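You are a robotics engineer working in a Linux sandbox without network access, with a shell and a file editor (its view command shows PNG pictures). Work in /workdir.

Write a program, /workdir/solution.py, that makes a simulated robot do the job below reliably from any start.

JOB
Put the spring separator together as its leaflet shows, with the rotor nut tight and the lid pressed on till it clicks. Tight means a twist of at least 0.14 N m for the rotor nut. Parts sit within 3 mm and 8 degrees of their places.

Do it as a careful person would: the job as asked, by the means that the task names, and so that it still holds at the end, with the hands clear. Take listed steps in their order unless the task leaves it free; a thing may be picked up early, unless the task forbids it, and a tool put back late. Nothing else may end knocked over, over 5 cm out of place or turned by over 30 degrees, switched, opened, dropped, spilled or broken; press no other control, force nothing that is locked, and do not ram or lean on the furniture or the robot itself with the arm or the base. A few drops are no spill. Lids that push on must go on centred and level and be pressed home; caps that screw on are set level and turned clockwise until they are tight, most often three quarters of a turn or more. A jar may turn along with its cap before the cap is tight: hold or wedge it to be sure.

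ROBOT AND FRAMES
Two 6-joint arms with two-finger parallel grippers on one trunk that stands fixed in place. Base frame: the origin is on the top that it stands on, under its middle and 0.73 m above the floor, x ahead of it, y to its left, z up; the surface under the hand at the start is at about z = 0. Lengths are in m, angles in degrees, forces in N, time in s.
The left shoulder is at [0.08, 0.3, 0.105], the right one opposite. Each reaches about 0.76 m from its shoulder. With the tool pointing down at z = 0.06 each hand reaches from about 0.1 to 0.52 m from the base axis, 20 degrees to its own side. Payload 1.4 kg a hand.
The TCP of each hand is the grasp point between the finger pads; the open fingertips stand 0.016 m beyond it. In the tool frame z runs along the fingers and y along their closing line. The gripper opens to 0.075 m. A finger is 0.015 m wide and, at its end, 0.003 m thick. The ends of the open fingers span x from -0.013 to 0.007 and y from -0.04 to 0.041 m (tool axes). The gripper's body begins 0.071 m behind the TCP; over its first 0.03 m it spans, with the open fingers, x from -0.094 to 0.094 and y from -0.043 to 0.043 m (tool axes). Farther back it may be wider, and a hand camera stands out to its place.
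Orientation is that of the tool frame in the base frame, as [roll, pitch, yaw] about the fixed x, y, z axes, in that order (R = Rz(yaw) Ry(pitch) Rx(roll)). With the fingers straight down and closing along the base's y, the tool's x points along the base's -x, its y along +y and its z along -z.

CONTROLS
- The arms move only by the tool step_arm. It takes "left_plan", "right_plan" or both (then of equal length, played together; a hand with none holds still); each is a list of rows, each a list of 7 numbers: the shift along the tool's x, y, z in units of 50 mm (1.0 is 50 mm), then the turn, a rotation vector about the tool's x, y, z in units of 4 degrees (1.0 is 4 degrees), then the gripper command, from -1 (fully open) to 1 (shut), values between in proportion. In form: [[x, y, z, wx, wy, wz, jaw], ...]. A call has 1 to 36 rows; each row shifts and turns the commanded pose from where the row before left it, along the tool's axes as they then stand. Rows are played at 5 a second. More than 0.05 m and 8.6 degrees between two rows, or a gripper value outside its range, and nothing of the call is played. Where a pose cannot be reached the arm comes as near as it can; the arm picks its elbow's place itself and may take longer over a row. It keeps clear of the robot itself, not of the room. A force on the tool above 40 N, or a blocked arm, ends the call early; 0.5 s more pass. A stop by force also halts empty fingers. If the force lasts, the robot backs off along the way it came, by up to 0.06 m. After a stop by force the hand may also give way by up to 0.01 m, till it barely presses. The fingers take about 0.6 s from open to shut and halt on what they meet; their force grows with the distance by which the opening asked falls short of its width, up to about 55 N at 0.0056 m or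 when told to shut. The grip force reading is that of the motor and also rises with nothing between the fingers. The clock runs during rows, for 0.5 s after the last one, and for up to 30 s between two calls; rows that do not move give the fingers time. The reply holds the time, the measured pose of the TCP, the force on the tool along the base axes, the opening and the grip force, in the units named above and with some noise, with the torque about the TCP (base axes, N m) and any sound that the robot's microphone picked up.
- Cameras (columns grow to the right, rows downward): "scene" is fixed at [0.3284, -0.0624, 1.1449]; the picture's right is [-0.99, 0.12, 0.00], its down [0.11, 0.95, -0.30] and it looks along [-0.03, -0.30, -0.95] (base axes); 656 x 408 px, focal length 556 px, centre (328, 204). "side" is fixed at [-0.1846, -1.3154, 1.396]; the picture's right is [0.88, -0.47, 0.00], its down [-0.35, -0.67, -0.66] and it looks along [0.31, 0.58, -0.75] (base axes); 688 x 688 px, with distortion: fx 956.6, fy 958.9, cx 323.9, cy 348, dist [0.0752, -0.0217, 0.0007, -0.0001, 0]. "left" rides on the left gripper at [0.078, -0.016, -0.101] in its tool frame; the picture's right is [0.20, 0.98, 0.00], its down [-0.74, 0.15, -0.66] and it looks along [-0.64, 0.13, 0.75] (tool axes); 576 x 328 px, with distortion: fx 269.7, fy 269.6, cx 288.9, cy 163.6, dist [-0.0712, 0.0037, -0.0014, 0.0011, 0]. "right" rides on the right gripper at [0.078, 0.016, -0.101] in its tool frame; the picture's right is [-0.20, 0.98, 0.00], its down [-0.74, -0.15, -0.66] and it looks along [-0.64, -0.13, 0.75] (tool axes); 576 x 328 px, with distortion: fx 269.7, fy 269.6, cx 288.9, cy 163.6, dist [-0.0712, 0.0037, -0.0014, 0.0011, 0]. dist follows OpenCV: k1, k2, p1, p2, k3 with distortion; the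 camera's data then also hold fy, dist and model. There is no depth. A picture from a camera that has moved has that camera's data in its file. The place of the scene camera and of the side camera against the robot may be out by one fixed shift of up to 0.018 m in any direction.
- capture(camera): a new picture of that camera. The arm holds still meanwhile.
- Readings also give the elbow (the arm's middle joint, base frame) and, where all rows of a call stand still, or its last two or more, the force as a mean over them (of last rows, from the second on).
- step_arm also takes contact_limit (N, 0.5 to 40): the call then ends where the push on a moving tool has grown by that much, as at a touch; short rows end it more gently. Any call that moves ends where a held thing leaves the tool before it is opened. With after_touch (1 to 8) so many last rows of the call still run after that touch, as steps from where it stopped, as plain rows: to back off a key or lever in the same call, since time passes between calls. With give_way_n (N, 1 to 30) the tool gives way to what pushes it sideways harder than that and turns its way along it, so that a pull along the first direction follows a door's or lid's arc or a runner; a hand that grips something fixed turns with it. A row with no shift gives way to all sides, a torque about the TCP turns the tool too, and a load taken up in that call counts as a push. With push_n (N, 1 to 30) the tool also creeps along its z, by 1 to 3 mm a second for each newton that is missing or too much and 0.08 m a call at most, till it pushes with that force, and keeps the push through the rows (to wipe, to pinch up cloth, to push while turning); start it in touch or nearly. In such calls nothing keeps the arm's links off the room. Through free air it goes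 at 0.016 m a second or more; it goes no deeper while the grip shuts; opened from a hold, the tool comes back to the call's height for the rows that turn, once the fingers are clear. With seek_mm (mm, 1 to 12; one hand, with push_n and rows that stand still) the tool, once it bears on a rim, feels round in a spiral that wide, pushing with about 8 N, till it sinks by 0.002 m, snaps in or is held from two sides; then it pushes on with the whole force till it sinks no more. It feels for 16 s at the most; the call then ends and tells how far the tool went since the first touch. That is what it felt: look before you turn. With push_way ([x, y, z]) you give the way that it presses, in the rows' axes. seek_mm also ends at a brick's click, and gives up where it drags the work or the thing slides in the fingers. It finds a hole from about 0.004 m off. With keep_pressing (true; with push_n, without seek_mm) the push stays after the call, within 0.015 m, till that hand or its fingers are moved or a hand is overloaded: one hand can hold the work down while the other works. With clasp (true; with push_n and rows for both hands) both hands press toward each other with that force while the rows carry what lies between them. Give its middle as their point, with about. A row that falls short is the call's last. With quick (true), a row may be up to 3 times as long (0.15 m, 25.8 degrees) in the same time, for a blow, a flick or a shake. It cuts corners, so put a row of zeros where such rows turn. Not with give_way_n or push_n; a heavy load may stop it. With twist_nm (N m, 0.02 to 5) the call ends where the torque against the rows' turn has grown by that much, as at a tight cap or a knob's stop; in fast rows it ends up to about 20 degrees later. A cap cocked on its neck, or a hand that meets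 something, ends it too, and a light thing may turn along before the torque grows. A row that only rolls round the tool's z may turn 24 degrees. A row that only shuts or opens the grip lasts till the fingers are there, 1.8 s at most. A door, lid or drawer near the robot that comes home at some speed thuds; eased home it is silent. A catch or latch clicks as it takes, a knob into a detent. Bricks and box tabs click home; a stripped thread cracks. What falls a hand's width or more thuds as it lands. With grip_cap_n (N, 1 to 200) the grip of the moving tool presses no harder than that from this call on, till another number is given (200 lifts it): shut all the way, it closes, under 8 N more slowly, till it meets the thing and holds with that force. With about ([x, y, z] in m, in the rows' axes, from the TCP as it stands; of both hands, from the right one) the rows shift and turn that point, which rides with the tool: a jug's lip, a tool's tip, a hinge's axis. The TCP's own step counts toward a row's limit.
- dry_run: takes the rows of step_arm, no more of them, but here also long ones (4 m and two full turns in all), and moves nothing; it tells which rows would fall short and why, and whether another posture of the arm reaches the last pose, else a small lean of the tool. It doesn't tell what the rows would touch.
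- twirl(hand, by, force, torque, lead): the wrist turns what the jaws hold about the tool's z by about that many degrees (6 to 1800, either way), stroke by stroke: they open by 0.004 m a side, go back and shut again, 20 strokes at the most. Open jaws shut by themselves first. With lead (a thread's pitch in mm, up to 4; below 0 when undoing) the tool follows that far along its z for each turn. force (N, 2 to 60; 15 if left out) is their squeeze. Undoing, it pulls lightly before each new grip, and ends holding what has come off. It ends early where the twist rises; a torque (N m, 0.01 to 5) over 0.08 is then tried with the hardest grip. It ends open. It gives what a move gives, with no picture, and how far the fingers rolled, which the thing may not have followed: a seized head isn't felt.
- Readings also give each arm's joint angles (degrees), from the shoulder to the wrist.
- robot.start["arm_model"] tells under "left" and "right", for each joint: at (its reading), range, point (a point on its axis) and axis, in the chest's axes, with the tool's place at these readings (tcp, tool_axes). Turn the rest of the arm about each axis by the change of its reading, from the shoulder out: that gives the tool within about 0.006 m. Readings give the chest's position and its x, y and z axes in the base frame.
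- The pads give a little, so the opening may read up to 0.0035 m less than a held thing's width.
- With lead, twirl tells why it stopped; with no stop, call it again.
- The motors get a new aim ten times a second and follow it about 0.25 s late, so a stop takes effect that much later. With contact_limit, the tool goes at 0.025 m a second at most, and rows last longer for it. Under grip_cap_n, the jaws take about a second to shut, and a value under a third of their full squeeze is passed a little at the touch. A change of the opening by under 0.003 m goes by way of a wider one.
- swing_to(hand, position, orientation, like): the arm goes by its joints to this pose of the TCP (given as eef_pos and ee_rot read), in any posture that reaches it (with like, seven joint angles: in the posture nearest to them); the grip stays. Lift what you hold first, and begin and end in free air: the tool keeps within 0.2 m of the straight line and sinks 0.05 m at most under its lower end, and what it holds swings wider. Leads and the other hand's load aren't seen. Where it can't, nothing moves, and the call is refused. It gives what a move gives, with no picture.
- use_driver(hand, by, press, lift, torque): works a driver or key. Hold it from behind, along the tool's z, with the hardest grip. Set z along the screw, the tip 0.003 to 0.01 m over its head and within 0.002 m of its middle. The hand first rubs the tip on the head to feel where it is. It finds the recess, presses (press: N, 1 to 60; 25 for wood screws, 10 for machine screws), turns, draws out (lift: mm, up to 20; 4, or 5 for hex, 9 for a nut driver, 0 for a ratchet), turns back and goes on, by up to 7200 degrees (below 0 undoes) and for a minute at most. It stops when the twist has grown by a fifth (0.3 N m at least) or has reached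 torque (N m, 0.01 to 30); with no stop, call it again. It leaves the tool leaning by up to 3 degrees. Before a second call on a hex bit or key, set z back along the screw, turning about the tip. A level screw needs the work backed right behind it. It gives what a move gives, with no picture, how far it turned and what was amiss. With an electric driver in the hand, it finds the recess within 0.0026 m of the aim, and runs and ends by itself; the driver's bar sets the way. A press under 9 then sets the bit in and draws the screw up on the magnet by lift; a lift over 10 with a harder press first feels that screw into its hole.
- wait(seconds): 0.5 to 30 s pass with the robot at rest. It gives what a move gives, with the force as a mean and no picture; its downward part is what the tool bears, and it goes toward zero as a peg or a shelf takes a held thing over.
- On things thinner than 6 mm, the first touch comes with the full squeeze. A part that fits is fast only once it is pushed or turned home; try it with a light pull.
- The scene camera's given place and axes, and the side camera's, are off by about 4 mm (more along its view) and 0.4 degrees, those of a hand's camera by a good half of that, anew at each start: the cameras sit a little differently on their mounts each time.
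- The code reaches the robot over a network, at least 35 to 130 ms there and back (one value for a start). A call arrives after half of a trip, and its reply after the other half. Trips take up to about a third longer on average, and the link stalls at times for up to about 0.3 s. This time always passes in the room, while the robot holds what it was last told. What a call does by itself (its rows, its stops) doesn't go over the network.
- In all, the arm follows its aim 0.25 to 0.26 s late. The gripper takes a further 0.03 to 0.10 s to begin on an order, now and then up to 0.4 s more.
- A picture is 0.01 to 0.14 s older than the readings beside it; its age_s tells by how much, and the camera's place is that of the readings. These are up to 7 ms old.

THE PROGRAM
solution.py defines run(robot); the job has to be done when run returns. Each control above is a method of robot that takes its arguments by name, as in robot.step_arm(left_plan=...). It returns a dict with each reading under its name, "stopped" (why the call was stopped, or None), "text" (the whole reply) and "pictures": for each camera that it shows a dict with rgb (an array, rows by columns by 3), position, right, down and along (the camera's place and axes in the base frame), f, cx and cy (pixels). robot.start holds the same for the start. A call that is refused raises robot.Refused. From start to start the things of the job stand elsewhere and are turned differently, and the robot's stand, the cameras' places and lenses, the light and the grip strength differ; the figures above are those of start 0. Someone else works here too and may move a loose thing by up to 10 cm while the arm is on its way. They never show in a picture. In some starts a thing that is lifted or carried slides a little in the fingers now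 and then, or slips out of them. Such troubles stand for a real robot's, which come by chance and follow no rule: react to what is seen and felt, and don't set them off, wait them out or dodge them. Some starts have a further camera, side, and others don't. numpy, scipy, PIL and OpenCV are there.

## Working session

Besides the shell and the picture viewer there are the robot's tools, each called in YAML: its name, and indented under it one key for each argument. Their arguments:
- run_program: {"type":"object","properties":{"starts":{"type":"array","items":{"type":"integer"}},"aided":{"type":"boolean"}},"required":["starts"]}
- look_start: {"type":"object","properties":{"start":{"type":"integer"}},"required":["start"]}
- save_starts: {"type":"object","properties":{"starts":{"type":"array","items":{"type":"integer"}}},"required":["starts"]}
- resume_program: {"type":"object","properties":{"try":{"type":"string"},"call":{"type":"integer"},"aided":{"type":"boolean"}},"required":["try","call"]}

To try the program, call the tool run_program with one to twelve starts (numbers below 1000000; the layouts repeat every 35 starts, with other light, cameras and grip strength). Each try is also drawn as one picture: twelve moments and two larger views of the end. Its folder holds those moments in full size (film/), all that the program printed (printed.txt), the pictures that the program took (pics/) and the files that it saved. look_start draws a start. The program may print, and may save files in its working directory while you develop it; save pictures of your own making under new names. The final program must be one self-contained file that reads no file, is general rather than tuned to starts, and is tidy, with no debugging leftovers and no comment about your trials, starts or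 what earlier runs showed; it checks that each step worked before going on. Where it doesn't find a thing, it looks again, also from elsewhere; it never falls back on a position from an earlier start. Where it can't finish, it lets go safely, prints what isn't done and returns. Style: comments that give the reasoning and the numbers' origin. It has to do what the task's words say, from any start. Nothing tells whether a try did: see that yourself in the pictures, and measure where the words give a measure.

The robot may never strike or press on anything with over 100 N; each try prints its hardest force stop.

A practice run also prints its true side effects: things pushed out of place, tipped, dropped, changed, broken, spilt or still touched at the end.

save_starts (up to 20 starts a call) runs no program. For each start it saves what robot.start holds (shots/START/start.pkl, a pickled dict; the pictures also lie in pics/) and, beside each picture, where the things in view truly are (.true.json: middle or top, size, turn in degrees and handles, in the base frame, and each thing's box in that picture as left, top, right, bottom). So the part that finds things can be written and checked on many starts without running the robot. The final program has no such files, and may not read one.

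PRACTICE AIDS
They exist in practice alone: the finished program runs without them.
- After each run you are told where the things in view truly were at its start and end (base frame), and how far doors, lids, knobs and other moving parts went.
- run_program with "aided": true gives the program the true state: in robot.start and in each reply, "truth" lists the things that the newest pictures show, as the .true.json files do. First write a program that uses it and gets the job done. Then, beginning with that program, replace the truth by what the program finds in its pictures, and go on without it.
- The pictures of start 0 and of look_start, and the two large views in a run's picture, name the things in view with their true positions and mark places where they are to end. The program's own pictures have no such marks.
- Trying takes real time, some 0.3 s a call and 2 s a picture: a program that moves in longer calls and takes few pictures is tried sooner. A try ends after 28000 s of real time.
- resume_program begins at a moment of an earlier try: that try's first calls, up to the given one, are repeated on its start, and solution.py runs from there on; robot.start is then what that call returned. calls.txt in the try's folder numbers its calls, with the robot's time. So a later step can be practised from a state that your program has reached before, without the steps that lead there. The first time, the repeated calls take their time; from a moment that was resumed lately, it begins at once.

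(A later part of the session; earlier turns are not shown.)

```bash
cd /workdir; cp -r src src_ctx12a; cat src/p1_math.py src/p2_shapes.py src/p4_arm.py
```

```text
"""Put the spring separator together: cup, rotor, nut, drum, gate, lid, hopper.

The program keeps a model of every part and fits it to the edges in its
pictures. The same fits tell how far each arm truly is from its readings, which
is what lets it enter fits of under a millimetre.

Lengths are in mm and angles in degrees, except in the calls to the robot.
Poses are 4 x 4 matrices; most helpers also take stacks of them.
"""
from functools import cached_property
from itertools import product
from typing import NamedTuple

import cv2
import numpy as np
from scipy.sparse.csgraph import dijkstra
from scipy.spatial import ConvexHull
from scipy.spatial.distance import cdist
from scipy.spatial.transform import Rotation

X, Y, Z = np.eye(3)


class Setback(Exception):
    """A step did not work; the caller may look again and retry."""


# ---------------------------------------------------------------- poses

def motion(twist):
    """The pose with this shift (first three) and rotation vector (last three)."""
    twist = np.asarray(twist, float)
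    T = np.zeros(twist.shape[:-1] + (4, 4))
    turns = Rotation.from_rotvec(twist[..., 3:].reshape(-1, 3), degrees=True)
    T[..., :3, :3] = turns.as_matrix().reshape(twist.shape[:-1] + (3, 3))
    T[..., :3, 3] = twist[..., :3]
    T[..., 3, 3] = 1
    return T


def twist_of(T):
    turns = Rotation.from_matrix(T[..., :3, :3].reshape(-1, 3, 3)).as_rotvec(degrees=True)
    return np.concatenate([T[..., :3, 3], turns.reshape(T.shape[:-2] + (3,))], -1)


def shift(by):
    by = np.asarray(by, float)
    return motion(np.concatenate([by, 0 * by], -1))


def turn(axis, angle):
    by = np.asarray(angle, float)[..., None] * axis
    return motion(np.concatenate([0 * by, by], -1))


def frame(axes, metres):
    """The pose with these three axes (rounded, so made square again) at this place."""
    T = shift(1000 * np.asarray(metres))
    T[:3, :3] = Rotation.from_matrix(np.transpose(axes)).as_matrix()
    return T


def inverse(T):
    return np.linalg.inv(T)


def apply(T, points):
    return points @ np.swapaxes(T[..., :3, :3], -1, -2) + T[..., None, :3, 3]


def length(v):
    return np.linalg.norm(v, axis=-1)


def unit(v):
    return v / np.maximum(length(v), 1e-12)[..., None]


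def angle_between(a, b):
    return np.degrees(np.arccos(np.clip((a * b).sum(-1), -1, 1)))


def between(A, B, parts):
    """Poses on the straight way from A to B, at these parts of it."""
    step = twist_of(inverse(A) @ B)
    return A @ motion(np.multiply.outer(parts, step))


def adjoint(T):
    """Takes a small twist in T's own frame to the frame that T is given in."""
    R = T[:3, :3]
    return np.block([[R, np.radians(np.cross(T[:3, 3], R.T).T)], [np.zeros((3, 3)), R]])


DOWN = turn(Y, 180)  # fingers down, closing along y, the camera toward -x


# ---------------------------------------------------------------- shapes

class Shape:
    """Turned profiles and convex blocks, with points along their sharp edges."""

    def __init__(self, pitch=2.0):
        self.pitch = pitch
        self.points, self.tangents = np.zeros((0, 3)), np.zeros((0, 3))
        self.cones = np.zeros((0, 6))  # centre x, y, then r, z at both ends
        self.profiles, self.blocks = [], []
        self.low, self.high = np.full(3, np.inf), np.full(3, -np.inf)
        self.telltale = -np.inf  # of a thing that is nearly round, only the edges beyond this x tell its turn

    def _edge(self, points, tangents):
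        self.points = np.vstack([self.points, points])
        self.tangents = np.vstack([self.tangents, np.broadcast_to(tangents, points.shape)])

    def _enclose(self, corners):
        self.low = np.minimum(self.low, np.min(corners, 0))
        self.high = np.maximum(self.high, np.max(corners, 0))

    def lines(self, corners):
        for a, b in zip(np.array(corners[:-1], float), np.array(corners[1:], float)):
            n = max(1, round(length(b - a) / self.pitch))
            self._edge(a + np.outer((np.arange(n) + 0.5) / n, b - a), unit(b - a))
        return self

    def loop(self, corners):
        return self.lines(corners + corners[:1])

    def turned(self, profile, at=(0, 0), smooth=(), gap=0):
        """A closed (r, z) profile; its corners are edges, but for `smooth` ones and a `gap` toward +x."""
        self.profiles.append((np.array(at), np.array(profile, float)))
        for i, ((r, z), end) in enumerate(zip(profile, profile[1:] + profile[:1])):
            self._enclose([(at[0] - r, at[1] - r, z), (at[0] + r, at[1] + r, z)])
            if r or end[0]:
                self.cones = np.vstack([self.cones, [*at, r, z, *end]])
            if r and i not in smooth:
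                n = max(12, round(2 * np.pi * r / self.pitch))
                a = np.radians(gap + (360 - 2 * gap) * (np.arange(n) + 0.5) / n)
                self._edge(np.c_[at[0] + r * np.cos(a), at[1] + r * np.sin(a), z + 0 * a],
                           np.c_[-np.sin(a), np.cos(a), 0 * a])
        return self

    def block(self, corners):
        self._enclose(corners)
        self.blocks.append(np.unique(ConvexHull(corners).equations.round(6), axis=0))
        return self

    def box(self, xs, ys, zs, yaw=0):
        corners = apply(turn(Z, yaw), np.array([(x, y, z) for x in xs for y in ys for z in zs], float))
        for i in range(8):
            for bit in (1, 2, 4):
                if not i & bit:
                    self.lines([corners[i], corners[i + bit]])
        return self.block(corners)

    @property
    def middle(self):
        return (self.low + self.high) / 2

    @property
    def size(self):
        return self.high - self.low

    @property
    def radius(self):
        return length(self.size) / 2

    def resting(self, T):
        """The shape turned like T, on the table with its middle over the origin."""
        x, y, _ = apply(T, self.middle[None])[0]
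        rims = apply(T, self.cones[:, [0, 1, 3]])[:, 2] - self.cones[:, 2] * length(T[2, :2])
        return shift([-x, -y, -np.r_[rims, apply(T, self.points)[:, 2]].min()]) @ T

    def edges(self, eye):
        """The sharp edges and the flanks of the round walls, as seen from `eye`."""
        points, tangents = [self.points], [self.tangents]
        for x, y, r0, z0, r1, z1 in self.cones[self.cones[:, 5] - self.cones[:, 3] > 2]:
            slope = (r1 - r0) / (z1 - z0)
            cosine = (r0 + slope * (eye[2] - z0)) / np.hypot(eye[0] - x, eye[1] - y)
            if abs(cosine) < 1:
                z = np.arange(z0 + self.pitch / 2, z1, self.pitch) - z0
                for a in np.arctan2(eye[1] - y, eye[0] - x) + np.arccos(cosine) * np.array([-1, 1]):
                    out = np.array([np.cos(a), np.sin(a), 0])
                    points.append([x, y, z0] + r0 * out + np.outer(z, Z + slope * out))
                    tangents.append(np.tile(unit(Z + slope * out), (len(z), 1)))
        return np.vstack(points), np.vstack(tangents)

    def hides(self, eye, points):
        """Which points have this shape between them and the eye."""
        way, far = unit(points - eye), length(points - eye) - 0.8
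        hidden = np.zeros(len(points), bool)
        with np.errstate(all='ignore'):
            for x, y, r0, z0, r1, z1 in self.cones:
                ex, ey = eye[0] - x, eye[1] - y
                if z0 == z1:
                    t = (z0 - eye[2]) / way[:, 2]
                    r = np.hypot(ex + t * way[:, 0], ey + t * way[:, 1])
                    hidden |= (t > 0) & (t < far) & ((r - r0) * (r - r1) < 0)
                    continue
                slope = (r1 - r0) / (z1 - z0)
                r = r0 + slope * (eye[2] - z0)
                a = 1 - (1 + slope ** 2) * way[:, 2] ** 2
                b = way @ [ex, ey, -slope * r]
                root = np.sqrt(b * b - a * (ex * ex + ey * ey - r * r))
                for t in ((-b - root) / a, (-b + root) / a):
                    z = eye[2] + t * way[:, 2]
                    hidden |= (t > 0) & (t < far) & ((z - z0) * (z - z1) < 0)
            for planes in self.blocks:
                slant = way @ planes[:, :3].T
                t = -(planes[:, :3] @ eye + planes[:, 3]) / slant
                enter, leave = np.where(slant < 0, t, 0).max(1), np.where(slant > 0, t, np.inf).min(1)
                hidden |= (enter < leave) & (enter < far)
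        return hidden

    def distance(self, points, within=np.inf):
        """How far the points are outside the shape (negative inside), up to `within`."""
        best = np.full(len(points), within, float)
        x, y, z = points.T
        for at, a in self.profiles:
            r = np.hypot(x - at[0], y - at[1])
            near = np.maximum(r - a[:, 0].max(), z - a[:, 1].max()) < best
            out, up = r[near] - a[:, :1], z[near] - a[:, 1:]
            run, rise = (np.roll(a, -1, 0) - a).T[..., None]
            along = np.clip((out * run + up * rise) / (run ** 2 + rise ** 2), 0, 1)
            inside = (((up >= 0) != (up >= rise)) & ((run * up - rise * out) * rise > 0)).sum(0) % 2
            best[near] = np.minimum(best[near], np.hypot(out - along * run, up - along * rise).min(0) * (1 - 2 * inside))
        for planes in self.blocks:
            d = planes[:, :3] @ points.T + planes[:, 3:]
            best = np.minimum(best, np.sqrt((np.maximum(d, 0) ** 2).sum(0)) + np.minimum(d.max(0), 0))
        return best


# The sizes were measured on the parts by fitting these models to close pictures
# from many sides. Each model stands upright, with z = 0 at its foot.

def base_shape():
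    """The origin is under the shaft; +x points to the cup's ring and the notch."""
    s = Shape().box((-54.2, 134.2), (-51.6, 51.6), (0, 5.5))
    s.turned([(0, 5.5), (47, 5.5), (47, 78), (42.7, 78), (41, 76), (41, 70), (0, 70)], smooth=(4,), gap=12)
    for y in (-1, 1):
        s.lines([(41.9, 8.1 * y, 78), (46.2, 8.9 * y, 78)])
        for x in (-45.3, 125.3):
            s.turned([(0, 5.5), (3.5, 5.5), (3.5, 8.5), (0, 8.5)], at=(x, 42.7 * y), smooth=(1,))
    s.turned([(26, 5.5), (30.5, 5.5), (30.5, 12), (27.5, 12), (26, 10)], at=(98, 0), smooth=(3,))
    s.turned([(0, 70), (9, 70), (9, 73), (0, 73)])
    s.box((-4, 4), (-4, 4), (73, 95))
    return s.turned([(0, 95), (3, 95), (3, 108.8), (0, 108.8)])


def cup_shape():
    return Shape().turned([(0, 0), (24.6, 0), (27.5, 55), (24.4, 55), (21.5, 3), (0, 3)], smooth=(4,))


def rotor_shape():
    s = Shape(1.5).turned([(0, 0), (32, 0), (32, 3.9), (10, 3.9), (10, 25.8), (0, 25.8)])
    s.loop([(4.36 * x, 4.36 * y, 25.8) for x, y in ((1, 1), (-1, 1), (-1, -1), (1, -1))])
    for yaw in (0, 90, 180, 270):
        s.box((9, 30.9), (-1.4, 1.4), (3.9, 12.7), yaw)
    return s


def nut_shape():
    """A knurled head with a chamfer, on a collar. The far end of its bore doesn't show."""
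    return Shape(1.2).turned([(0, 6), (3.25, 6), (3.25, 0), (9.5, 0), (9.5, 3), (12.2, 3), (12.2, 13), (11.4, 14),
                              (3.25, 14), (3.25, 8), (0, 8)], smooth=(1, 4, 9))


def drum_shape():
    """+x runs along the chute; the key sits under its root."""
    s = Shape().turned([(37.5, 0), (40, 0), (40, 62), (37.5, 62)])
    s.box((38, 104), (-12, 12), (26, 47.5)).box((38, 47.1), (-6.6, 6.6), (0, 14))
    s.telltale = 48
    return s.loop([(68 + 2.2 * x, 9.1 * y, 47.5) for x, y in ((1, 1), (-1, 1), (-1, -1), (1, -1))])


def gate_shape():
    """The blade is thin along x and has an eye near its end."""
    s = Shape(1.2).box((-5.6, 5.6), (-10.8, 10.8), (21.7, 37)).box((-1.5, 1.5), (-8.3, 8.3), (0, 21.7))
    for x in (-1.5, 1.5):
        s.loop([(x, 3.3 * np.cos(a), 6.3 + 3.3 * np.sin(a)) for a in np.arange(12) * np.pi / 6])
    return s


def lid_shape():
    return Shape().turned([(11.3, 0), (36, 0), (36, 7.2), (42, 7.2), (42, 11), (16, 11), (16, 27),
                           (12.5, 27), (11.3, 25.4)], smooth=(0, 2, 7))


def hopper_shape():
    return Shape(1.5).turned([(7.6, 0), (10.2, 0), (10.2, 14.5), (14.8, 14.5), (14.8, 18.6), (28, 36),
                              (28, 46), (24.9, 46), (24.9, 36), (7.6, 18.9)], smooth=(0, 2, 4))


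def rest_shape():
    return Shape().box((-19.8, 19.8), (1.75, 17.9), (0, 13.8)).box((-19.8, 19.8), (-17.9, -1.75), (0, 13.8))


def leaflet_shape():
    """An A3 sheet that leans back toward +x on its stand; the origin is under its lower edge."""
    sheet = [(0, -210, 1), (0, 210, 1), (135, 210, 265), (135, -210, 265)]
    return Shape(8).loop(sheet).block(sheet + [(193, -210, 0), (193, 210, 0)])


# ---------------------------------------------------------------- cameras and arms

class Rig:
    """What carries a camera."""
    table_hue = np.array([0.25, -0.33, 4.7])  # the table's colour when it last saw enough of it


class FixedCamera(Rig):
    """The scene or side camera: up to 18 mm and about 0.4 degrees from its given place."""

    def __init__(self, name, picture):
        self.name = name
        self.given = frame([picture['right'], picture['down'], picture['along']], picture['position'])
        self.spread = np.array([10, 10, 10, 0.4, 0.4, 0.4])
        self.errors = np.zeros(6)

    def camera(self, joints, errors):
        return self.given @ motion(errors + 0 * joints)


def finger_points():
    """One finger, with y counted outward from its pad: a plate, 12 mm wide and 3 thick at the tip.

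    Its front edge is straight, its back slants at 45 degrees and it thickens
    toward the root, as side pictures of the gripper show.
    """
    points = []
    for z in (16, 13, 10, 6, 2, -3, -9, -16, -24, -32, -42, -52, -60):
        back = np.interp(-z, [-16, 32, 42], [-9, -58, -92])
        thick = np.interp(-z, [-16, 17, 52], [3, 10, 27])
        for x in np.linspace(back, 4, 2 + int((4 - back) / (5 if z > -10 else 10))):
            points += [(x, 0, z), (x, thick, z)]
    return np.array(points)


FINGER = finger_points()
TIP = 16       # the fingertips, beyond the TCP
TIP_MIDDLE = -2.5  # their middle, along the tool's x
STIFFNESS = np.array([80, 80, 80, 40, 10, 10])  # of the joints, in N m per radian
BLOCKED = 16   # N; the joints' friction alone reads as up to 15
WIDEST = 75    # the full opening
BACK = 32      # the hand stops this far short of a part, to look at it
DRAWN_IN = np.array([-35, 115, 75, 90])  # shoulder, elbow and wrist with the hand high and near the arm's foot
UPRIGHT = np.array([-5, 80, 80, 90])     # and with the elbow over the foot, where it is in nobody's way
PALM = np.array([(x, y, -72, 15) for x in (-82, -58, -34, -10) for y in (-40, -14, 14, 40)]
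                + [(-44, 0, z, 31) for z in (-100, -130, -160, -190)])
PALM_FACE = np.array([(x, y, z) for x in (-94, -4) for y in (-66, 66) for z in (-62, -90)])
PLATE = np.array([42, 105, 55])  # half the length and width of an arm's mounting plate, and its first joint's height
# The post between the arms: a round foot, then a tube that leans back.
POLE = np.array([(0, 0, z, 54) for z in (10, 40)] + [(-0.36 * (z - 90), 0, z, 34) for z in range(90, 600, 35)])


class Chain:
    """The kinematics of one arm as its readings have them."""

    def __init__(self, start, side):
        model, chest = start['arm_model'][side], np.array(start['chest position'])
        real = [i for i, (low, high) in enumerate(model['range']) if high > low]
        self.at, self.limits = np.array(model['at'])[real], np.array(model['range'])[real]
        self.points = P = 1000 * (np.array(model['point'])[real] + chest)
        self.axes = A = unit(np.array(model['axis'])[real])
        self.tool = frame(model['tool_axes'], np.array(model['tcp']) + chest)
        # A turning base, three parallel hinges, and two wrist axes that meet: this has a closed inverse.
        wrist = P[5] + A[5] * ((P[4] - P[5]) @ A[5])
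        self.wrist = apply(inverse(self.tool), wrist[None])[0]
        out = unit((wrist - P[0]) * [1, 1, 0])
        across = np.cross(Z, out)
        self.shoulder = (P[1] - P[0]) @ out, P[1][2]
        self.links = [length(np.cross(P[i + 1] - P[i], across)) for i in (1, 2)]
        self.links.append(abs((wrist - P[3]) @ np.cross(across, A[4])))
        pointing = self.tool[:3, 2]
        self.signs = np.sign([A[0] @ Z, *(A[1:4] @ across), A[4] @ np.cross(pointing, across), A[5] @ pointing])
        self.zero = self.at - self.signs * self._angles(self.tool)
        # Balls that hold the links, each with the joint that carries it; the wrist's motor stands out along its axis.
        balls = [(0, P[0] * [1, 1, 0] + h * Z, 42) for h in (30, 70, 110)]
        balls += [(i, P[i] + t * (P[i + 1] - P[i]), 38) for i in (1, 2) for t in np.linspace(0, 1, 7)]
        above = np.cross(unit(P[3] - P[2]), across)  # the forearm leaves the elbow 60 mm above this line
        balls += [(2, P[2] + t * (P[3] - P[2]) + 60 * (1 - t) * above, 38) for t in (0.15, 0.35, 0.55)]
        balls += [(3, wrist + d * unit(P[4] - wrist), 33) for d in (45, 75)]
        self.carriers, self.balls, self.radii = map(np.array, zip(*balls))

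    def _angles(self, T):
        R = T[..., :3, :3]
        wrist = T[..., :3, 3] + R @ self.wrist - self.points[0] * [1, 1, 0]
        out = unit(wrist * [1, 1, 0])
        across, pointing = np.cross(Z, out), R[..., 2]
        pitch = np.arctan2((pointing * out).sum(-1), -pointing[..., 2])
        aside = np.arcsin(np.clip((pointing * across).sum(-1), -1, 1))
        upper, fore, last = self.links
        r = length(wrist[..., :2]) - last * np.sin(pitch) - self.shoulder[0]
        h = wrist[..., 2] + last * np.cos(pitch) - self.shoulder[1]
        span = np.hypot(r, h)
        with np.errstate(invalid='ignore'):
            lift = np.arctan2(r, h) - np.arccos((upper ** 2 + span ** 2 - fore ** 2) / (2 * upper * span))
            elbow = np.arccos((span ** 2 - upper ** 2 - fore ** 2) / (2 * upper * fore))
        hinge = out * np.cos(pitch)[..., None] + Z * np.sin(pitch)[..., None]
        roll = np.arctan2((R[..., 1] * hinge).sum(-1), -(R[..., 0] * hinge).sum(-1))
        swing = np.arctan2(out[..., 1], out[..., 0])
        return np.degrees(np.stack([swing, lift, elbow, np.pi - pitch - lift - elbow, aside, roll], -1))

    def joints_for(self, T):
        """The joint angles for tool poses; NaN where the arm is too short."""
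        return self.zero + self.signs * self._angles(T)

    def margin(self, joints):
        """Degrees to the nearest end of a joint."""
        return np.nan_to_num(np.minimum(joints - self.limits[:, 0], self.limits[:, 1] - joints).min(-1), nan=-99)

    def moved(self, joints):
        """How each link has moved since the start."""
        F = turn(self.axes, joints - self.at)
        F[..., :3, 3] = self.points - (F[..., :3, :3] @ self.points[..., None])[..., 0]
        for i in range(1, 6):
            F[..., i, :, :] = F[..., i - 1, :, :] @ F[..., i, :, :]
        return F

    def forward(self, joints):
        return self.moved(joints)[..., 5, :, :] @ self.tool

    def loads(self, joints):
        """The torque of the arm's own weight on each joint (N m), from rough masses of the links."""
        F, P = self.moved(joints), self.points
        masses = np.array([0, 1.2, 1.0, 0.45, 0.4, 0.7])
        middles = np.vstack([(P[:-1] + P[1:]) / 2, apply(self.tool, np.array([[-40.0, 0, -100]]))])
        middles, points = (apply(F, p[:, None])[..., 0, :] for p in (middles, P))
        beyond = np.triu(np.ones((6, 6))) * masses
        levers = beyond @ middles - beyond.sum(1)[:, None] * points
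        axes = (F[..., :3, :3] @ self.axes[..., None])[..., 0]
        return (axes * np.cross(levers, -9.81e-3 * Z)).sum(-1)


class Arm(Rig):
    """An arm with what is known of its errors. Poses here are true ones; the robot gets them as it reads them."""

    # The errors, with how large they may be: the foot's shift and tilt, each
    # joint's zero, how much it gives per N m, and the camera's seat on the hand.
    FOOT, ZERO, GIVE, SEAT = slice(0, 6), slice(6, 12), slice(12, 18), slice(18, 24)
    spread = np.array([6, 6, 3, 0.6, 0.6, 0.01,
                       1, 1, 1, 3, 3, 3,
                       0.001, 0.1, 0.1, 0.4, 0.4, 0.4,
                       2, 2, 4, 0.4, 0.4, 0.4])

    def __init__(self, robot, side):
        self.robot, self.name = robot, side
        self.chain = Chain(robot.start, side)
        picture = robot.start['pictures'][side]
        self.seat = inverse(self.chain.tool) @ frame(
            [picture['right'], picture['down'], picture['along']], picture['position'])
        lens = self.seat[:3, 3] - 12 * self.seat[:3, 2]
        stalk = [(*(lens * [t, t, 1]), 8) for t in (0, 0.2, 0.4, 0.6)]
        self.body = np.vstack([PALM, stalk, [(*lens, 21)]])
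        self.foot = self.chain.points[0] * [1, 1, 0]
        self.errors = np.zeros(len(self.spread))
        self.gap = WIDEST   # how far the fingers are to open
        self.closed = False
        self.load = None    # the thing in the fingers,
        self.grip = None    # its pose in the tool's frame,
        self.anchor = None  # and that pose when it was grasped or last slid
        self.heard = ''     # the sounds since it was grasped
        self.barred = []    # postures that it could not get to
        self.home = np.r_[0, DRAWN_IN, 0]  # where it waits while the other works
        self.read(robot.start)
        self.aim = self.joints  # where the motors' command would bring the joints in free air

    def read(self, reply):
        self.reply = reply
        self.heard += str(reply.get('heard', ''))
        R = Rotation.from_euler('xyz', reply[self.name + '_ee_rot'], degrees=True).as_matrix()
        self.joints = self.chain.joints_for(frame(R.T, reply[self.name + '_eef_pos']))
        self.opening = 1000 * reply[self.name + '_opening']
        self.force = np.array(reply[self.name + '_ft_force'])
        self.torque = np.array(reply[self.name + '_ft_torque'])

    def _bent(self, joints, errors):
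        return joints + errors[..., self.ZERO] + errors[..., self.GIVE] * self.chain.loads(joints)

    def _stand(self, errors):
        return shift(self.foot) @ motion(errors[..., self.FOOT]) @ shift(-self.foot)

    def tool(self, joints, errors=None):
        errors = self.errors if errors is None else errors
        return self._stand(errors) @ self.chain.forward(self._bent(joints, errors))

    def camera(self, joints, errors):
        return self.tool(joints, errors) @ self.seat @ motion(errors[..., self.SEAT])

    @property
    def pose(self):
        return self.tool(self.joints)

    @property
    def told(self):
        """Where the tool would be if nothing held the soft joints back."""
        return self.tool(self.aim)

    @property
    def eye(self):
        """The camera's pose in the tool's frame."""
        return self.seat @ motion(self.errors[self.SEAT])

    def joints_for(self, T):
        """The readings at which the tool truly is at T."""
        bent = self.chain.joints_for(inverse(self._stand(self.errors)) @ T)
        known = np.nan_to_num(bent)
        joints = known
        for _ in range(3):
            joints = joints + known - self._bent(joints, self.errors)
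        return joints + 0 * bent

    def eased(self, T, pivot=None):
        """T, tipped outward just enough for the wrist's range, which ends first high up.

        The pivot (tool frame) stays put: the load's foot, or else the fingertips.
        """
        if pivot is None:
            pivot = self.grip[:3, 3] if self.load else TIP * Z
        point = T[..., :3, 3] + (T[..., :3, :3] @ pivot[..., None])[..., 0]
        axis, tip, eased = np.cross(unit((point - self.foot) * [1, 1, 0]), Z), 0, T
        for _ in range(3):
            over = np.nan_to_num(self.joints_for(eased)[..., 3] - self.chain.limits[3, 1] + 2)
            tip = np.clip(tip + over / 1.5, 0, 10)  # a degree of lean unbends the wrist by about 1.5
            eased = shift(point) @ turn(axis, tip) @ shift(-point) @ T
        return eased

    def link_balls(self, joints):
        F = self._stand(self.errors) @ self.chain.moved(self._bent(joints, self.errors))
        return apply(F[..., self.chain.carriers, :, :], self.chain.balls[:, None])[..., 0, :]

    @staticmethod
    def fingers(gap):
        one = FINGER + gap / 2 * Y
        return one, one * [1, -1, 1]

    def hand(self, gap):
        """Balls (x, y, z, radius) that stand for the hand, in the tool's frame."""
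        points = np.vstack(self.fingers(gap))
        return np.vstack([np.c_[points, np.zeros(len(points))], self.body])

    def outside(self):
        """The same for the hand as it is, with its load."""
        if not self.load:
            return self.hand(self.gap)
        points = apply(self.grip, self.load.shape.points[::6])
        return np.vstack([np.c_[points, np.zeros(len(points))], self.hand(self.opening)])

    def balls(self, joints):
        """Balls for the whole arm in one posture, in the base frame."""
        hand = self.hand(self.opening)
        return np.vstack([np.c_[apply(self.tool(joints), hand[:, :3]), hand[:, 3]],
                          np.c_[self.link_balls(joints), self.chain.radii]])

    def springs(self, force, torque=0 * Z):
        """How far the joints' command has to lead them (degrees) to press on the load's foot like this (N, N m)."""
        F = self.chain.moved(self.joints)
        axes, points = (F[:, :3, :3] @ self.chain.axes[..., None])[..., 0], apply(F, self.chain.points[:, None])[:, 0]
        levers = ((self.pose @ self.grip)[:3, 3] - points) / 1000
        return np.degrees((axes * (np.cross(levers, force) + torque)).sum(1) / STIFFNESS)

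    def play(self, path, free=True):
        """Go through these joint readings; tells whether the last was reached without a stop.

        Rows are relative, so the command itself never shows. But whatever the joints miss
        it by in `free` air is sag, drift or friction, and the next move makes up for most of it.
        """
        path = np.reshape(path, (-1, 6))
        if self.chain.margin(path).min() < -1:
            raise Setback('the %s arm does not reach that far' % self.name)
        path = np.vstack([self.aim, np.clip(path, *self.chain.limits.T)])
        poses = self.chain.forward(np.vstack([self.aim] + [self.joint_line(a, b, 45) for a, b in zip(path, path[1:])]))
        steps = twist_of(inverse(poses[:-1]) @ poses[1:]) / [50, 50, 50, 4, 4, 4]
        rows = np.c_[steps, np.full(len(steps), 1 if self.closed else 1 - 2 * self.gap / WIDEST)].tolist()
        for first in range(0, len(rows), 36):
            before = self.opening
            self.read(self.robot.step_arm(**{self.name + '_plan': rows[first:first + 36]}))
            if self.reply['stopped'] or extra(self.reply): log('REPLY', self.reply['stopped'], extra(self.reply), 'open', self.opening)
            if self.load and ('left the tool' in str(self.reply['stopped']) or self.opening < before - 6):
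                part, self.load, self.aim = self.load, None, self.joints
                part.lost(self.pose @ self.grip)
                self.open()
                self.draw_back()
                raise Setback('the %s slipped out' % part.name)
            if self.reply['stopped'] or any('out of reach' in key for key in self.reply):
                self.aim = self.joints
                return False
        self.aim = path[-1] + 0.7 * free * (self.joints - path[-1])
        return True

    def line(self, goal, free=True):
        """Tell the tool to go straight to a pose, by 6 mm (or degrees) a row at most."""
        told = self.told
        count = int(length(twist_of(inverse(told) @ goal).reshape(2, 3)).max() / 6) + 1
        return self.play(self.joints_for(between(told, goal, np.arange(1, count + 1) / count)), free)

    def settle(self, goal, within):
        """Go to a pose in free air, and again until the tool is that near to it or meets something."""
        goal = self.eased(goal)
        for _ in range(6):
            if not self.line(goal) or length((goal - self.pose)[:3, 3]) < within or length(self.force) > BLOCKED:
                return

    def close_in(self, goal):
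        """Come to a pose along the fingers, from 14 mm short of it."""
        self.settle(goal @ shift(-14 * Z), 2)
        if length(self.force) < BLOCKED:
            self.settle(goal, 1.2)

    def shut(self):
        self.closed = True
        self.play([self.aim] * 2, free=False)

    def take(self, part, grip):
        self.load, self.grip, self.anchor, self.heard = part, grip, grip, ''

    def open(self):
        """Let go, after easing off: a hand that still pressed would jump."""
        self.play(self.joints, free=False)
        self.closed, self.load = False, None
        self.play([self.aim] * 2, free=False)

    def drawn_back(self, T):
        return self.eased(T @ shift(-BACK * Z), TIP * Z)

    def draw_back(self):
        """Back off along the fingers; near the end of its reach the arm lifts from the shoulder instead."""
        goal = self.drawn_back(self.pose)
        if self.chain.margin(self.joints_for(goal)) > -1:
            self.line(goal)
        else:
            self.play(self.joint_line(self.aim, self.aim - [0, 4, 0, 0, 0, 0], 6))

    def joint_line(self, start, end, step=30):
        """Readings from `start` to `end`, so close that no row goes over `step` mm or 8.2 degrees."""
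        poses = self.chain.forward(np.linspace(start, end, 21))
        moves = twist_of(inverse(poses[:-1]) @ poses[1:])
        count = 20 * max(length(moves[:, :3]).max() / step, length(moves[:, 3:]).max() / 8.2)
        return np.linspace(start, end, int(count) + 2)[1:]
```

```bash
cd /workdir; cat src/p7_plan.py
```

```text
# ---------------------------------------------------------------- getting about

ROOMY = 40     # clearances beyond this are all the same
CRUISE = 72    # a hand travels this high: over the tallest loose part (62), wherever it has been moved to
RISE = 30      # and lifts it this far straight up
SHOVE = 60     # how far the fingers go to push a part out of a corner; the first 14 mm are air
NUT_GAP = 36   # the opening between two strokes: 6 mm a side
CANTS = turn(Z, [0, -12, 12])


class Planner:
    """Finds postures and ways that keep an arm clear of everything known."""

    def __init__(self, world):
        self.world = world

    def scene(self, fitted=(), gone=()):
        """Where everything is, or would be with these parts fitted and those out of the way."""
        places = {thing: (thing.pose, thing.seated) for thing in self.world.things}
        places.update({part: (part.place, True) for part in fitted if not part.seated})
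        return {thing: place for thing, place in places.items() if thing not in gone}

    def clearance(self, arm, joints, scene=None, gap=None):
        """For each posture, the least distance of the arm, load and all, from anything else.

        With a `gap` it is for grasping, once the other arm is home. The table and what is
        assembled are known so well that a fingertip's millimetre from them then counts as 3.5.
        """
        hand = arm.outside() if gap is None else arm.hand(gap)
        links, fixed = arm.link_balls(joints), arm.chain.carriers < 2
        points = np.concatenate([apply(arm.tool(joints), hand[:, :3]), links[:, ~fixed]], 1)
        radii = np.r_[hand[:, 3], arm.chain.radii[~fixed]]
        scale = np.where(radii == 0, 1 if gap is None else 3.5, 1)
        # The table stands in a corner, with walls 380 mm behind the base and 860 mm left of it.
        # Another kit takes up its left end, from about half a metre on, with posts 120 mm tall.
        base = self.world.base
        back, left = (points[..., i] + radii - (base.pose[i, 3] if base.spot else np.inf) for i in (0, 1))
        room = np.min([scale * (points[..., 2] - radii - 125 * (left > 450)), 380 - back, 860 - left], (0, 2), initial=ROOMY)
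        for barred in arm.barred:
            room[np.abs(joints - barred)[:, :5].max(1) < 5] = 0
        # The robot itself: the post, the other arm, and this arm's own foot and upper arm.
        some = (radii > 0) | (np.arange(len(radii)) % 8 == 0)
        other = self.world.other(arm)
        balls = np.vstack([POLE, other.balls(other.joints if gap is None else other.home)[2 * len(FINGER):]])
        balls[len(POLE):, 3] += 12  # the robot itself won't bring its arms closer
        apart = cdist(points[:, some].reshape(-1, 3), balls[:, :3]) - balls[:, 3]
        room = np.minimum(room, (apart.min(1).reshape(len(room), -1) - radii[some]).min(1))
        # It stops a hand 8 mm from its own upper arm, and its plate is solid up to the first joint.
        close = np.flatnonzero((hand[:, 2] < -20) | (np.arange(len(hand)) % 8 == 0))
        own = length(points[:, close, None] - links[:, None, fixed]) - arm.chain.radii[fixed] - radii[close, None]
        room = np.minimum(room, own.min((1, 2)) - 5)
        for foot in (arm.foot, other.foot):
            outside = length(np.maximum(np.abs(points[:, close] - foot) - PLATE, 0)) - radii[close]
            room = np.minimum(room, outside.min(1))
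        for thing, (place, seated) in (scene or self.scene()).items():
            padding = radii + 5 * (thing in self.world.leaflets)  # these are seen only from afar
            shape, local, weight = thing.shape, apply(inverse(place), points), scale ** seated
            within = room[:, None] / weight + padding
            row, column = np.nonzero(np.max([np.abs(local[..., i] - shape.middle[i]) - shape.size[i] / 2
                                             for i in range(3)], 0) < within)
            apart = shape.distance(local[row, column], within[row, column]) - padding[column]
            np.minimum.at(room, row, apart * weight[column])
        return room

    def way(self, arm, goal):
        """The readings, row by row, of a short and clear way to the goal.

        It is the cheapest path over stops above both ends. A leg is checked only once it
        is part of such a path, and then costs the more, the more room it lacks.
        """
        ends, hand = np.array([arm.aim, goal]), arm.outside()
        tools = arm.tool(ends)

        def room(postures):
            lowest = (apply(arm.tool(postures), hand[:, :3])[..., 2] - hand[:, 3]).min(1)
            return np.c_[lowest, self.clearance(arm, postures)]

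        def lack(postures):
            far = length(arm.tool(postures)[:, None, :3, 3] - tools[:, :3, 3])
            wanted = (at_ends + far[..., None] * [0.5, 0.3] - 3).min(1).clip(None, [CRUISE, 25])
            lacking = (wanted - room(postures)).clip(0)
            return np.where(lacking[:, 1] > 0.6 * wanted[:, 1].clip(0), np.inf, lacking @ [0.25, 1])

        at_ends = room(ends)  # near its ends a way can't have much more room than they have
        backed = [shift(far * Z) @ tools for far in (35, 80)] + [tools @ shift(-far * Z) for far in (35, 80)]
        stops = [ends - [0, lift, 0, 0, 0, 0] for lift in (8, 18, 32)] + [arm.joints_for(arm.eased(T)) for T in backed]
        stops += [[(swing, *bend, roll) for swing in (*ends[:, 0], ends[:, 0].mean(), ends[:, 0].mean() / 2)
                   for bend in (DRAWN_IN, UPRIGHT) for roll in ends[:, 5]]]
        stops = np.vstack(stops)
        stops = stops[arm.chain.margin(stops) > 0]
        stops = np.vstack([ends, stops[lack(stops) < 10]])
        costs = 5 + (np.abs(stops[:, None] - stops) * [1, 1, 1, 1, 0.5, 0.2]).max(-1)
        checked = set()
        while True:
            before, route = dijkstra(costs, indices=0, return_predecessors=True)[1], [1]
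            if before[1] < 0:
                arm.barred.append(goal)
                raise Setback('there is no clear way for the %s arm' % arm.name)
            while route[0]:
                route.insert(0, before[route[0]])
            legs = list(zip(route, route[1:]))
            new = [leg for leg in legs if leg not in checked]
            if not new:
                log('way', arm.name, len(checked), len(stops), route, '%.1f' % max(lack(arm.joint_line(stops[a], stops[b], 15)).max() for a, b in legs))
                return np.vstack([arm.joint_line(stops[a], stops[b]) for a, b in legs])
            a, b = new[0]
            costs[a, b] += 20 * lack(arm.joint_line(stops[a], stops[b], 15)).max()
            checked.add((a, b))

    def vantages(self, arm, target, distances, least=20, lean=20):
        """Postures from which the hand's camera has the target between the picture's edge and the fingertips."""
        heading = np.degrees(np.arctan2(*(target - arm.foot)[1::-1]))
        leans = motion([(0, 0, 0, aside, -out, 0) for out in range(60, -lean, -15) for aside in range(-lean, lean + 1, 20)])
        turns = turn(Z, heading) @ leans[:, None] @ turn(Z, np.arange(-120, 121, 20)) @ DOWN
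        spots = apply(arm.eye, np.outer(distances, unit(np.array([0, -0.3, 1]))))
        joints = arm.joints_for((shift(target) @ turns[:, :, None] @ shift(-spots)).reshape(-1, 4, 4))
        joints = joints[arm.chain.margin(joints) > 3]
        eyes, tips = arm.camera(joints, arm.errors)[:, :3, 3], arm.tool(joints)[:, :3, 3]
        joints = joints[(angle_between(unit(eyes - target), Z) < 55) & (tips[:, 2] > CRUISE + TIP)]
        return joints[self.clearance(arm, joints) > least] if len(joints) else joints

    def sight(self, arm, postures, target):
        """For each posture, by how much the camera's line to the target misses the things that stand about."""
        eyes = arm.camera(postures, arm.errors)[:, :3, 3]
        points = (target + (eyes - target)[:, None] * np.linspace(0.1, 0.8, 22)[:, None]).reshape(-1, 3)
        apart = [thing.distance(points).reshape(len(eyes), -1).min(1)
                 for thing in self.world.things if length(thing.middle - target) > 8]
        return np.min(apart, 0, initial=ROOMY)

    def free_spots(self, part, shun=None):
        """Places on the table with room for the part and a hand, the best first. Around the base there is table."""
        world = self.world
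        spots = TABLE_GRID[(length(TABLE_GRID - world.base.middle * [1, 1, 0]) < 220) & (TABLE_GRID[:, 0] > 130)]
        astray = [other.let_downs[-1] for other in world.parts if other.let_downs and not other.spot and other is not part]
        for point in astray + [shun] * (shun is not None):
            spots = spots[length((spots - point)[:, :2]) > 170]
        room = np.full(len(spots), np.inf)
        for thing in world.things:
            if thing is not part:
                points = apply(thing.pose, thing.shape.points[::3])
                room = np.minimum(room, length(spots[:, None, :2] - points[:, :2]).min(1))
                room[thing.distance(spots + 3 * Z) < 0] = 0
        room -= max(20, *part.shape.size / 2)
        merit = np.minimum(room, 60) - 0.15 * np.abs(length(spots - world.main.foot) - 340)
        best = []
        for i in np.argsort(-merit):
            if room[i] > 10 and all(length(spots[i] - other) > 70 for other in best):
                best.append(spots[i])
        return best[:5]

    def free_places(self, part, rests, shun=None):
        """These ways of lying, at those spots."""
        for spot, lies in product(self.free_spots(part, shun), rests):
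            middle = apply(lies, part.shape.middle[None])[0] * [1, 1, 0]
            for yaw in range(0, 360, 30) if part.period or abs(lies[2, 2]) < 0.99 else [0]:
                yield shift(spot) @ turn(Z, yaw) @ shift(-middle) @ lies

    def strokes(self, arm, nut, height, tool):
        """The longest clockwise run of turns, 8 degrees apart, for a hand at `tool` in the frame of the nut on its stud."""
        yaws = np.arange(360, -360, -8)
        joints = arm.joints_for(nut.place @ shift(height * Z) @ turn(Z, yaws) @ tool)
        able = arm.chain.margin(joints) > 1.5
        if able.any():
            able[able] = self.clearance(arm, joints[able], self.scene(gone=[nut]), NUT_GAP) > 2.5
        return max(np.split(yaws, np.flatnonzero(~able)), key=len)[1:]

    def ease(self, part, scene):
        """The least cost of just picking the part up."""
        cost = np.inf
        for arm in self.world.arms:
            if cost > 30:
                cost = min(cost, Station(self, arm, part, scene, part.pose).carry()[0])
        return cost

    def stopover(self, part, places, goal, limit=np.inf):
        """The errand to the best of these places for going on to the goal; None if both together cost over the limit."""
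        best, now, main = (limit, None), self.scene(), goal.arm
        stops = [Station(self, main, part, goal.scene, place) for place in places]
        for arm in (main, self.world.other(main)):
            here, untried, handover = Station(self, arm, part, now, part.pose), list(stops), 30 * (arm is not main)
            least = here.carry()[0] + handover + 8  # a gain of under 8 isn't worth the search
            for _ in stops[:30]:
                stop = min(untried, key=lambda stop: stop.bounds(goal).min())
                untried.remove(stop)
                if least + stop.bounds(goal).min() < best[0] and least + stop.carry(goal)[0] < best[0]:
                    cost, hold = here.carry(Station(self, arm, part, now, stop.place, leave=True))
                    cost += handover + stop.carry(goal)[0]
                    if cost < best[0]:
                        best = cost, Errand(arm, part, hold, stop.place)
        log('errand', part.name, '%.0f' % best[0])
        return best[1]

    def errand(self, part, direct=True, shun=None):
        """The best next move for a part, or None.

        Where no grasp serves both ends, the part is set down on the way, better placed or turned.
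        """
        main, gate = self.world.main, part is self.world.gate
        then = self.scene(fitted=self.world.parts[:self.world.parts.index(part)])
        seat, toppled = Station(self, main, part, then), part.pose[2, 2] < 0.9 and not gate
        cost, hold = np.inf, None
        if direct and not toppled:
            cost, hold = Station(self, main, part, self.scene(), part.pose).carry(seat)
        errand = hold and Errand(main, part, hold, None)
        if cost > 45:
            places = self.free_places(part, part.rests[:1 + gate], shun)  # on edge, the gate offers its broad faces
            errand = self.stopover(part, places, seat, cost - 15) or errand  # 15 for the risk of handling it twice
        upright = toppled and not errand and list(self.free_places(part, part.rests[:1]))
        if upright:  # to get there, it must first lie on its side and point a handy way
            righted = Station(self, main, part, then, upright[0], leave=True)
            errand = self.stopover(part, self.free_places(part, part.rests[1:2], shun), righted)
        return errand

    def shove(self, part):
        """For a flat part that no grasp reaches: how to push it, with shut fingers, to where one does; or None."""
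        world, arm, scene = self.world, self.world.main, self.scene()
        points = apply(part.pose, part.shape.points)
        tall = points[:, 2].max() > 30
        if tall and part is not world.gate:
            return None  # it would topple; only a gate that stands on its head is meant to
        sole = points[points[:, 2] < points[:, 2].min() + 1.5].mean(0) * [1, 1, 0]
        leans = motion([(0, 0, 0, x, y, 0) for x in range(-30, 31, 15) for y in range(-30, 31, 15)])
        turns = (leans[:, None] @ turn(Z, range(0, 360, 30)) @ DOWN).reshape(-1, 4, 4) @ shift([-TIP_MIDDLE, 0, -TIP])
        best = np.inf, None
        for way in turn(Z, range(0, 360, 30))[:, :3, 0]:
            places = shift(np.outer([15, 30, SHOVE - 14], way)) @ part.pose
            swept = apply(places, part.shape.points[::4]).reshape(-1, 3)
            if world.overlaps(part, places[-1]) or any(
                    thing.distance(swept).min() < 2 for thing in world.things if thing is not part):
                continue
            tools = shift(sole + way * (((points - sole) @ way).min() - 14) + (28 if tall else 5.5) * Z) @ turns
            joints = arm.joints_for(np.stack([arm.drawn_back(tools), tools, shift(SHOVE * way) @ tools], 1))
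            able = arm.chain.margin(joints).min(1) > 3
            if able.any():
                room = np.min([self.clearance(arm, joints[able, i], self.scene(gone=[part] * (i == 2)), 0)
                               for i in range(3)], 0)
                cost = 200 / max(room.max(), 1) + Station(self, arm, part, scene, places[-1]).carry()[0]
                if room.max() > 4 and cost < best[0]:
                    best = cost, Shove(arm, part, tools[able][room.argmax()], SHOVE * way)
        log('shove', part.name, best[0], best[1] and best[1].by)
        return best[1]

    def next_move(self, part):
        """What to do next so as to fit this part, and without shutting in a later one."""
        parts = self.world.parts
        loose = [other for other in parts if other.spot and not other.seated and other is not part]
        first, direct = part, not part.spot.propped  # laid flat first, its tilt is known
        for other in loose:
            rest = [thing for thing in loose if thing is not other]
            in_seat = part.shape.distance(apply(inverse(part.place) @ other.pose, other.shape.points)).min() < 4
            afterwards = self.ease(other, self.scene([part], rest))
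            if in_seat or afterwards > 25 and afterwards > self.ease(other, self.scene(gone=rest + [part])) + 6:
                first, direct = other, False
                break
        errand = self.errand(first, direct) or self.shove(first)
        if errand:
            return errand
        # Loose parts may be in the hand's way: move the one whose absence helps most, or else the nearest.
        others = [other for other in loose + [part] if other is not first]
        if self.ease(first, self.scene(gone=others)) + 10 < self.ease(first, self.scene()):
            blocker = min(others, key=lambda other: (round(min(self.ease(first, self.scene(gone=[other])), 99) / 10),
                                                     length(other.middle - first.middle)))
            errand = self.errand(blocker, False, shun=first.middle)
        errand = errand or not direct and self.errand(part)
        if not errand:
            first.lost(first.pose)  # perhaps it was seen wrongly
            for arm in self.world.arms:
                arm.barred.clear()
            raise Setback('there is no way to grasp the ' + first.name)
        return errand


class Hold(NamedTuple):
    grasp: Grasp
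    turned: np.ndarray  # the turn of the part that makes no difference
    gap: float          # how far to open


class Errand(NamedTuple):
    arm: Arm
    part: Part
    hold: Hold
    stop: np.ndarray  # where to set it down; None for its seat


class Shove(NamedTuple):
    arm: Arm
    part: Part
    tool: np.ndarray  # where the hand begins
    by: np.ndarray


class Station:
    """The ways in which an arm can hold a part at one place: by each grasp, at each turn that makes no difference."""

    def __init__(self, planner, arm, part, scene, stop=None, grasps=None, leave=False):
        """`stop` is where the part lies, or where the hand is to `leave` it; None stands for its seat."""
        place, rise = (part.place, part.over) if stop is None else (stop, RISE)
        lying = abs(place[2, 2]) < 0.5
        if stop is None:
            slants, dislike = part.slants, 5
        elif leave:
            slants, dislike = part.tips[int(lying)], 1
        else:  # a lying part may be picked up with the hand canted; the pads set it square
            slants, dislike = CANTS if lying and part.spot and stop is part.pose else SQUARE, 3
        self.planner, self.arm = planner, arm
        self.place, self.scene = place, {thing: where for thing, where in scene.items() if thing is not part}
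        self.grasps, self.known = grasps or part.grasps, {}
        self.own = np.array([grasp.cost for grasp in self.grasps])
        self.turns = (part.turns[:, None] @ slants).reshape(-1, 4, 4)
        if leave:  # tipped, it still just touches the table
            lowest = apply(place @ self.turns, part.shape.points)[..., 2].min(1)
            self.turns = inverse(place) @ shift(np.outer(lowest[0] - lowest, Z)) @ place @ self.turns
        tools = place @ self.turns @ np.array([grasp.pose for grasp in self.grasps])[:, None]
        self.rough = np.full(tools.shape[:2], np.inf)      # the costs, but for clearance
        self.joints = np.zeros(tools.shape[:2] + (5, 6))   # at the part, drawn back from it, and with it lifted
        # Fingers that point down, more or less, stay off the table and can get there.
        hand = arm.hand(self.grasps[0].width)
        able = tools[..., 2, 2] < -0.4
        able[able] = (tools[able][:, 2] @ np.c_[hand[:, :3], np.ones(len(hand))].T - hand[:, 3]).min(1) > 0.7
        if able.any():  # a part that is already held gets more leeway than was planned with
            able[able] = arm.chain.margin(arm.joints_for(tools[able])) > (-6 if arm.load else -2)
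        if able.any():
            tools = tools[able][:, None]
            drawn = arm.eased(tools @ shift(np.outer([0, 0.4, 1], -BACK * Z)), TIP * Z)
            lifted = arm.eased(shift(np.outer([0.4, 1], rise * Z)) @ tools, (inverse(tools) @ place)[..., :3, 3])
            stops = np.concatenate([drawn, lifted], 1)
            self.joints[able] = arm.joints_for(stops)
            margin = arm.chain.margin(self.joints[able]).min(1)
            tipped = length(twist_of(inverse(tools) @ stops[:, [0, -1]])[..., 3:])
            awkward = 0.1 * angle_between(tools[:, 0, :3, 2], -Z) + 0.3 * np.abs(90 - angle_between(tools[:, 0, :3, 1], Z))
            self.rough[able] = np.where(margin > 1, 40 / np.clip(margin, 3, 20) + awkward + tipped @ [3, 1], np.inf)
        self.rough += np.tile(dislike * length(twist_of(slants)[:, 3:]), len(part.turns))
        self.least = self.rough.min(1) + 3  # what each grasp costs here at least

    def best(self, index):
        """The least cost of one grasp here, clearance included, and the hold that has it."""
        if index not in self.known:
            grasp, best = self.grasps[index], (np.inf, None)
            for play, extra in ((16, 0), (8, 8)):  # a narrow opening asks for a surer aim
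                gap, able = min(grasp.width + play, WIDEST), np.flatnonzero(self.rough[index] + extra + 3 < best[0])
                room = np.full(len(able), np.inf)
                for stops in self.joints[index].swapaxes(0, 1):
                    if len(able):
                        room = np.minimum(room, self.planner.clearance(self.arm, stops[able], self.scene, gap))
                        able, room = able[room > 2.5], room[room > 2.5]
                costs = self.rough[index, able] + extra + 60 / np.minimum(room, 20)
                if costs.min(initial=np.inf) < best[0]:
                    best = costs.min(), Hold(grasp, self.turns[able[costs.argmin()]], gap)
            self.known[index], self.least[index] = best, best[0]
        return self.known[index]

    def bounds(self, goal=None):
        """For each grasp, the least that it can cost to take the part from here (to the goal)."""
        return self.own + self.least + (goal.least if goal else 0)

    def carry(self, goal=None):
        """The least cost of taking the part from here (to the goal), and the hold for it."""
        bounds, best = self.bounds(goal), (np.inf, None)
        for index in np.argsort(bounds):
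            if bounds[index] >= best[0] - 3:
                break
            cost = self.own[index] + (goal.best(index)[0] if goal else 0)
            if cost < best[0] and cost + self.best(index)[0] < best[0]:
                best = cost + self.best(index)[0], self.best(index)[1]
        return best
```

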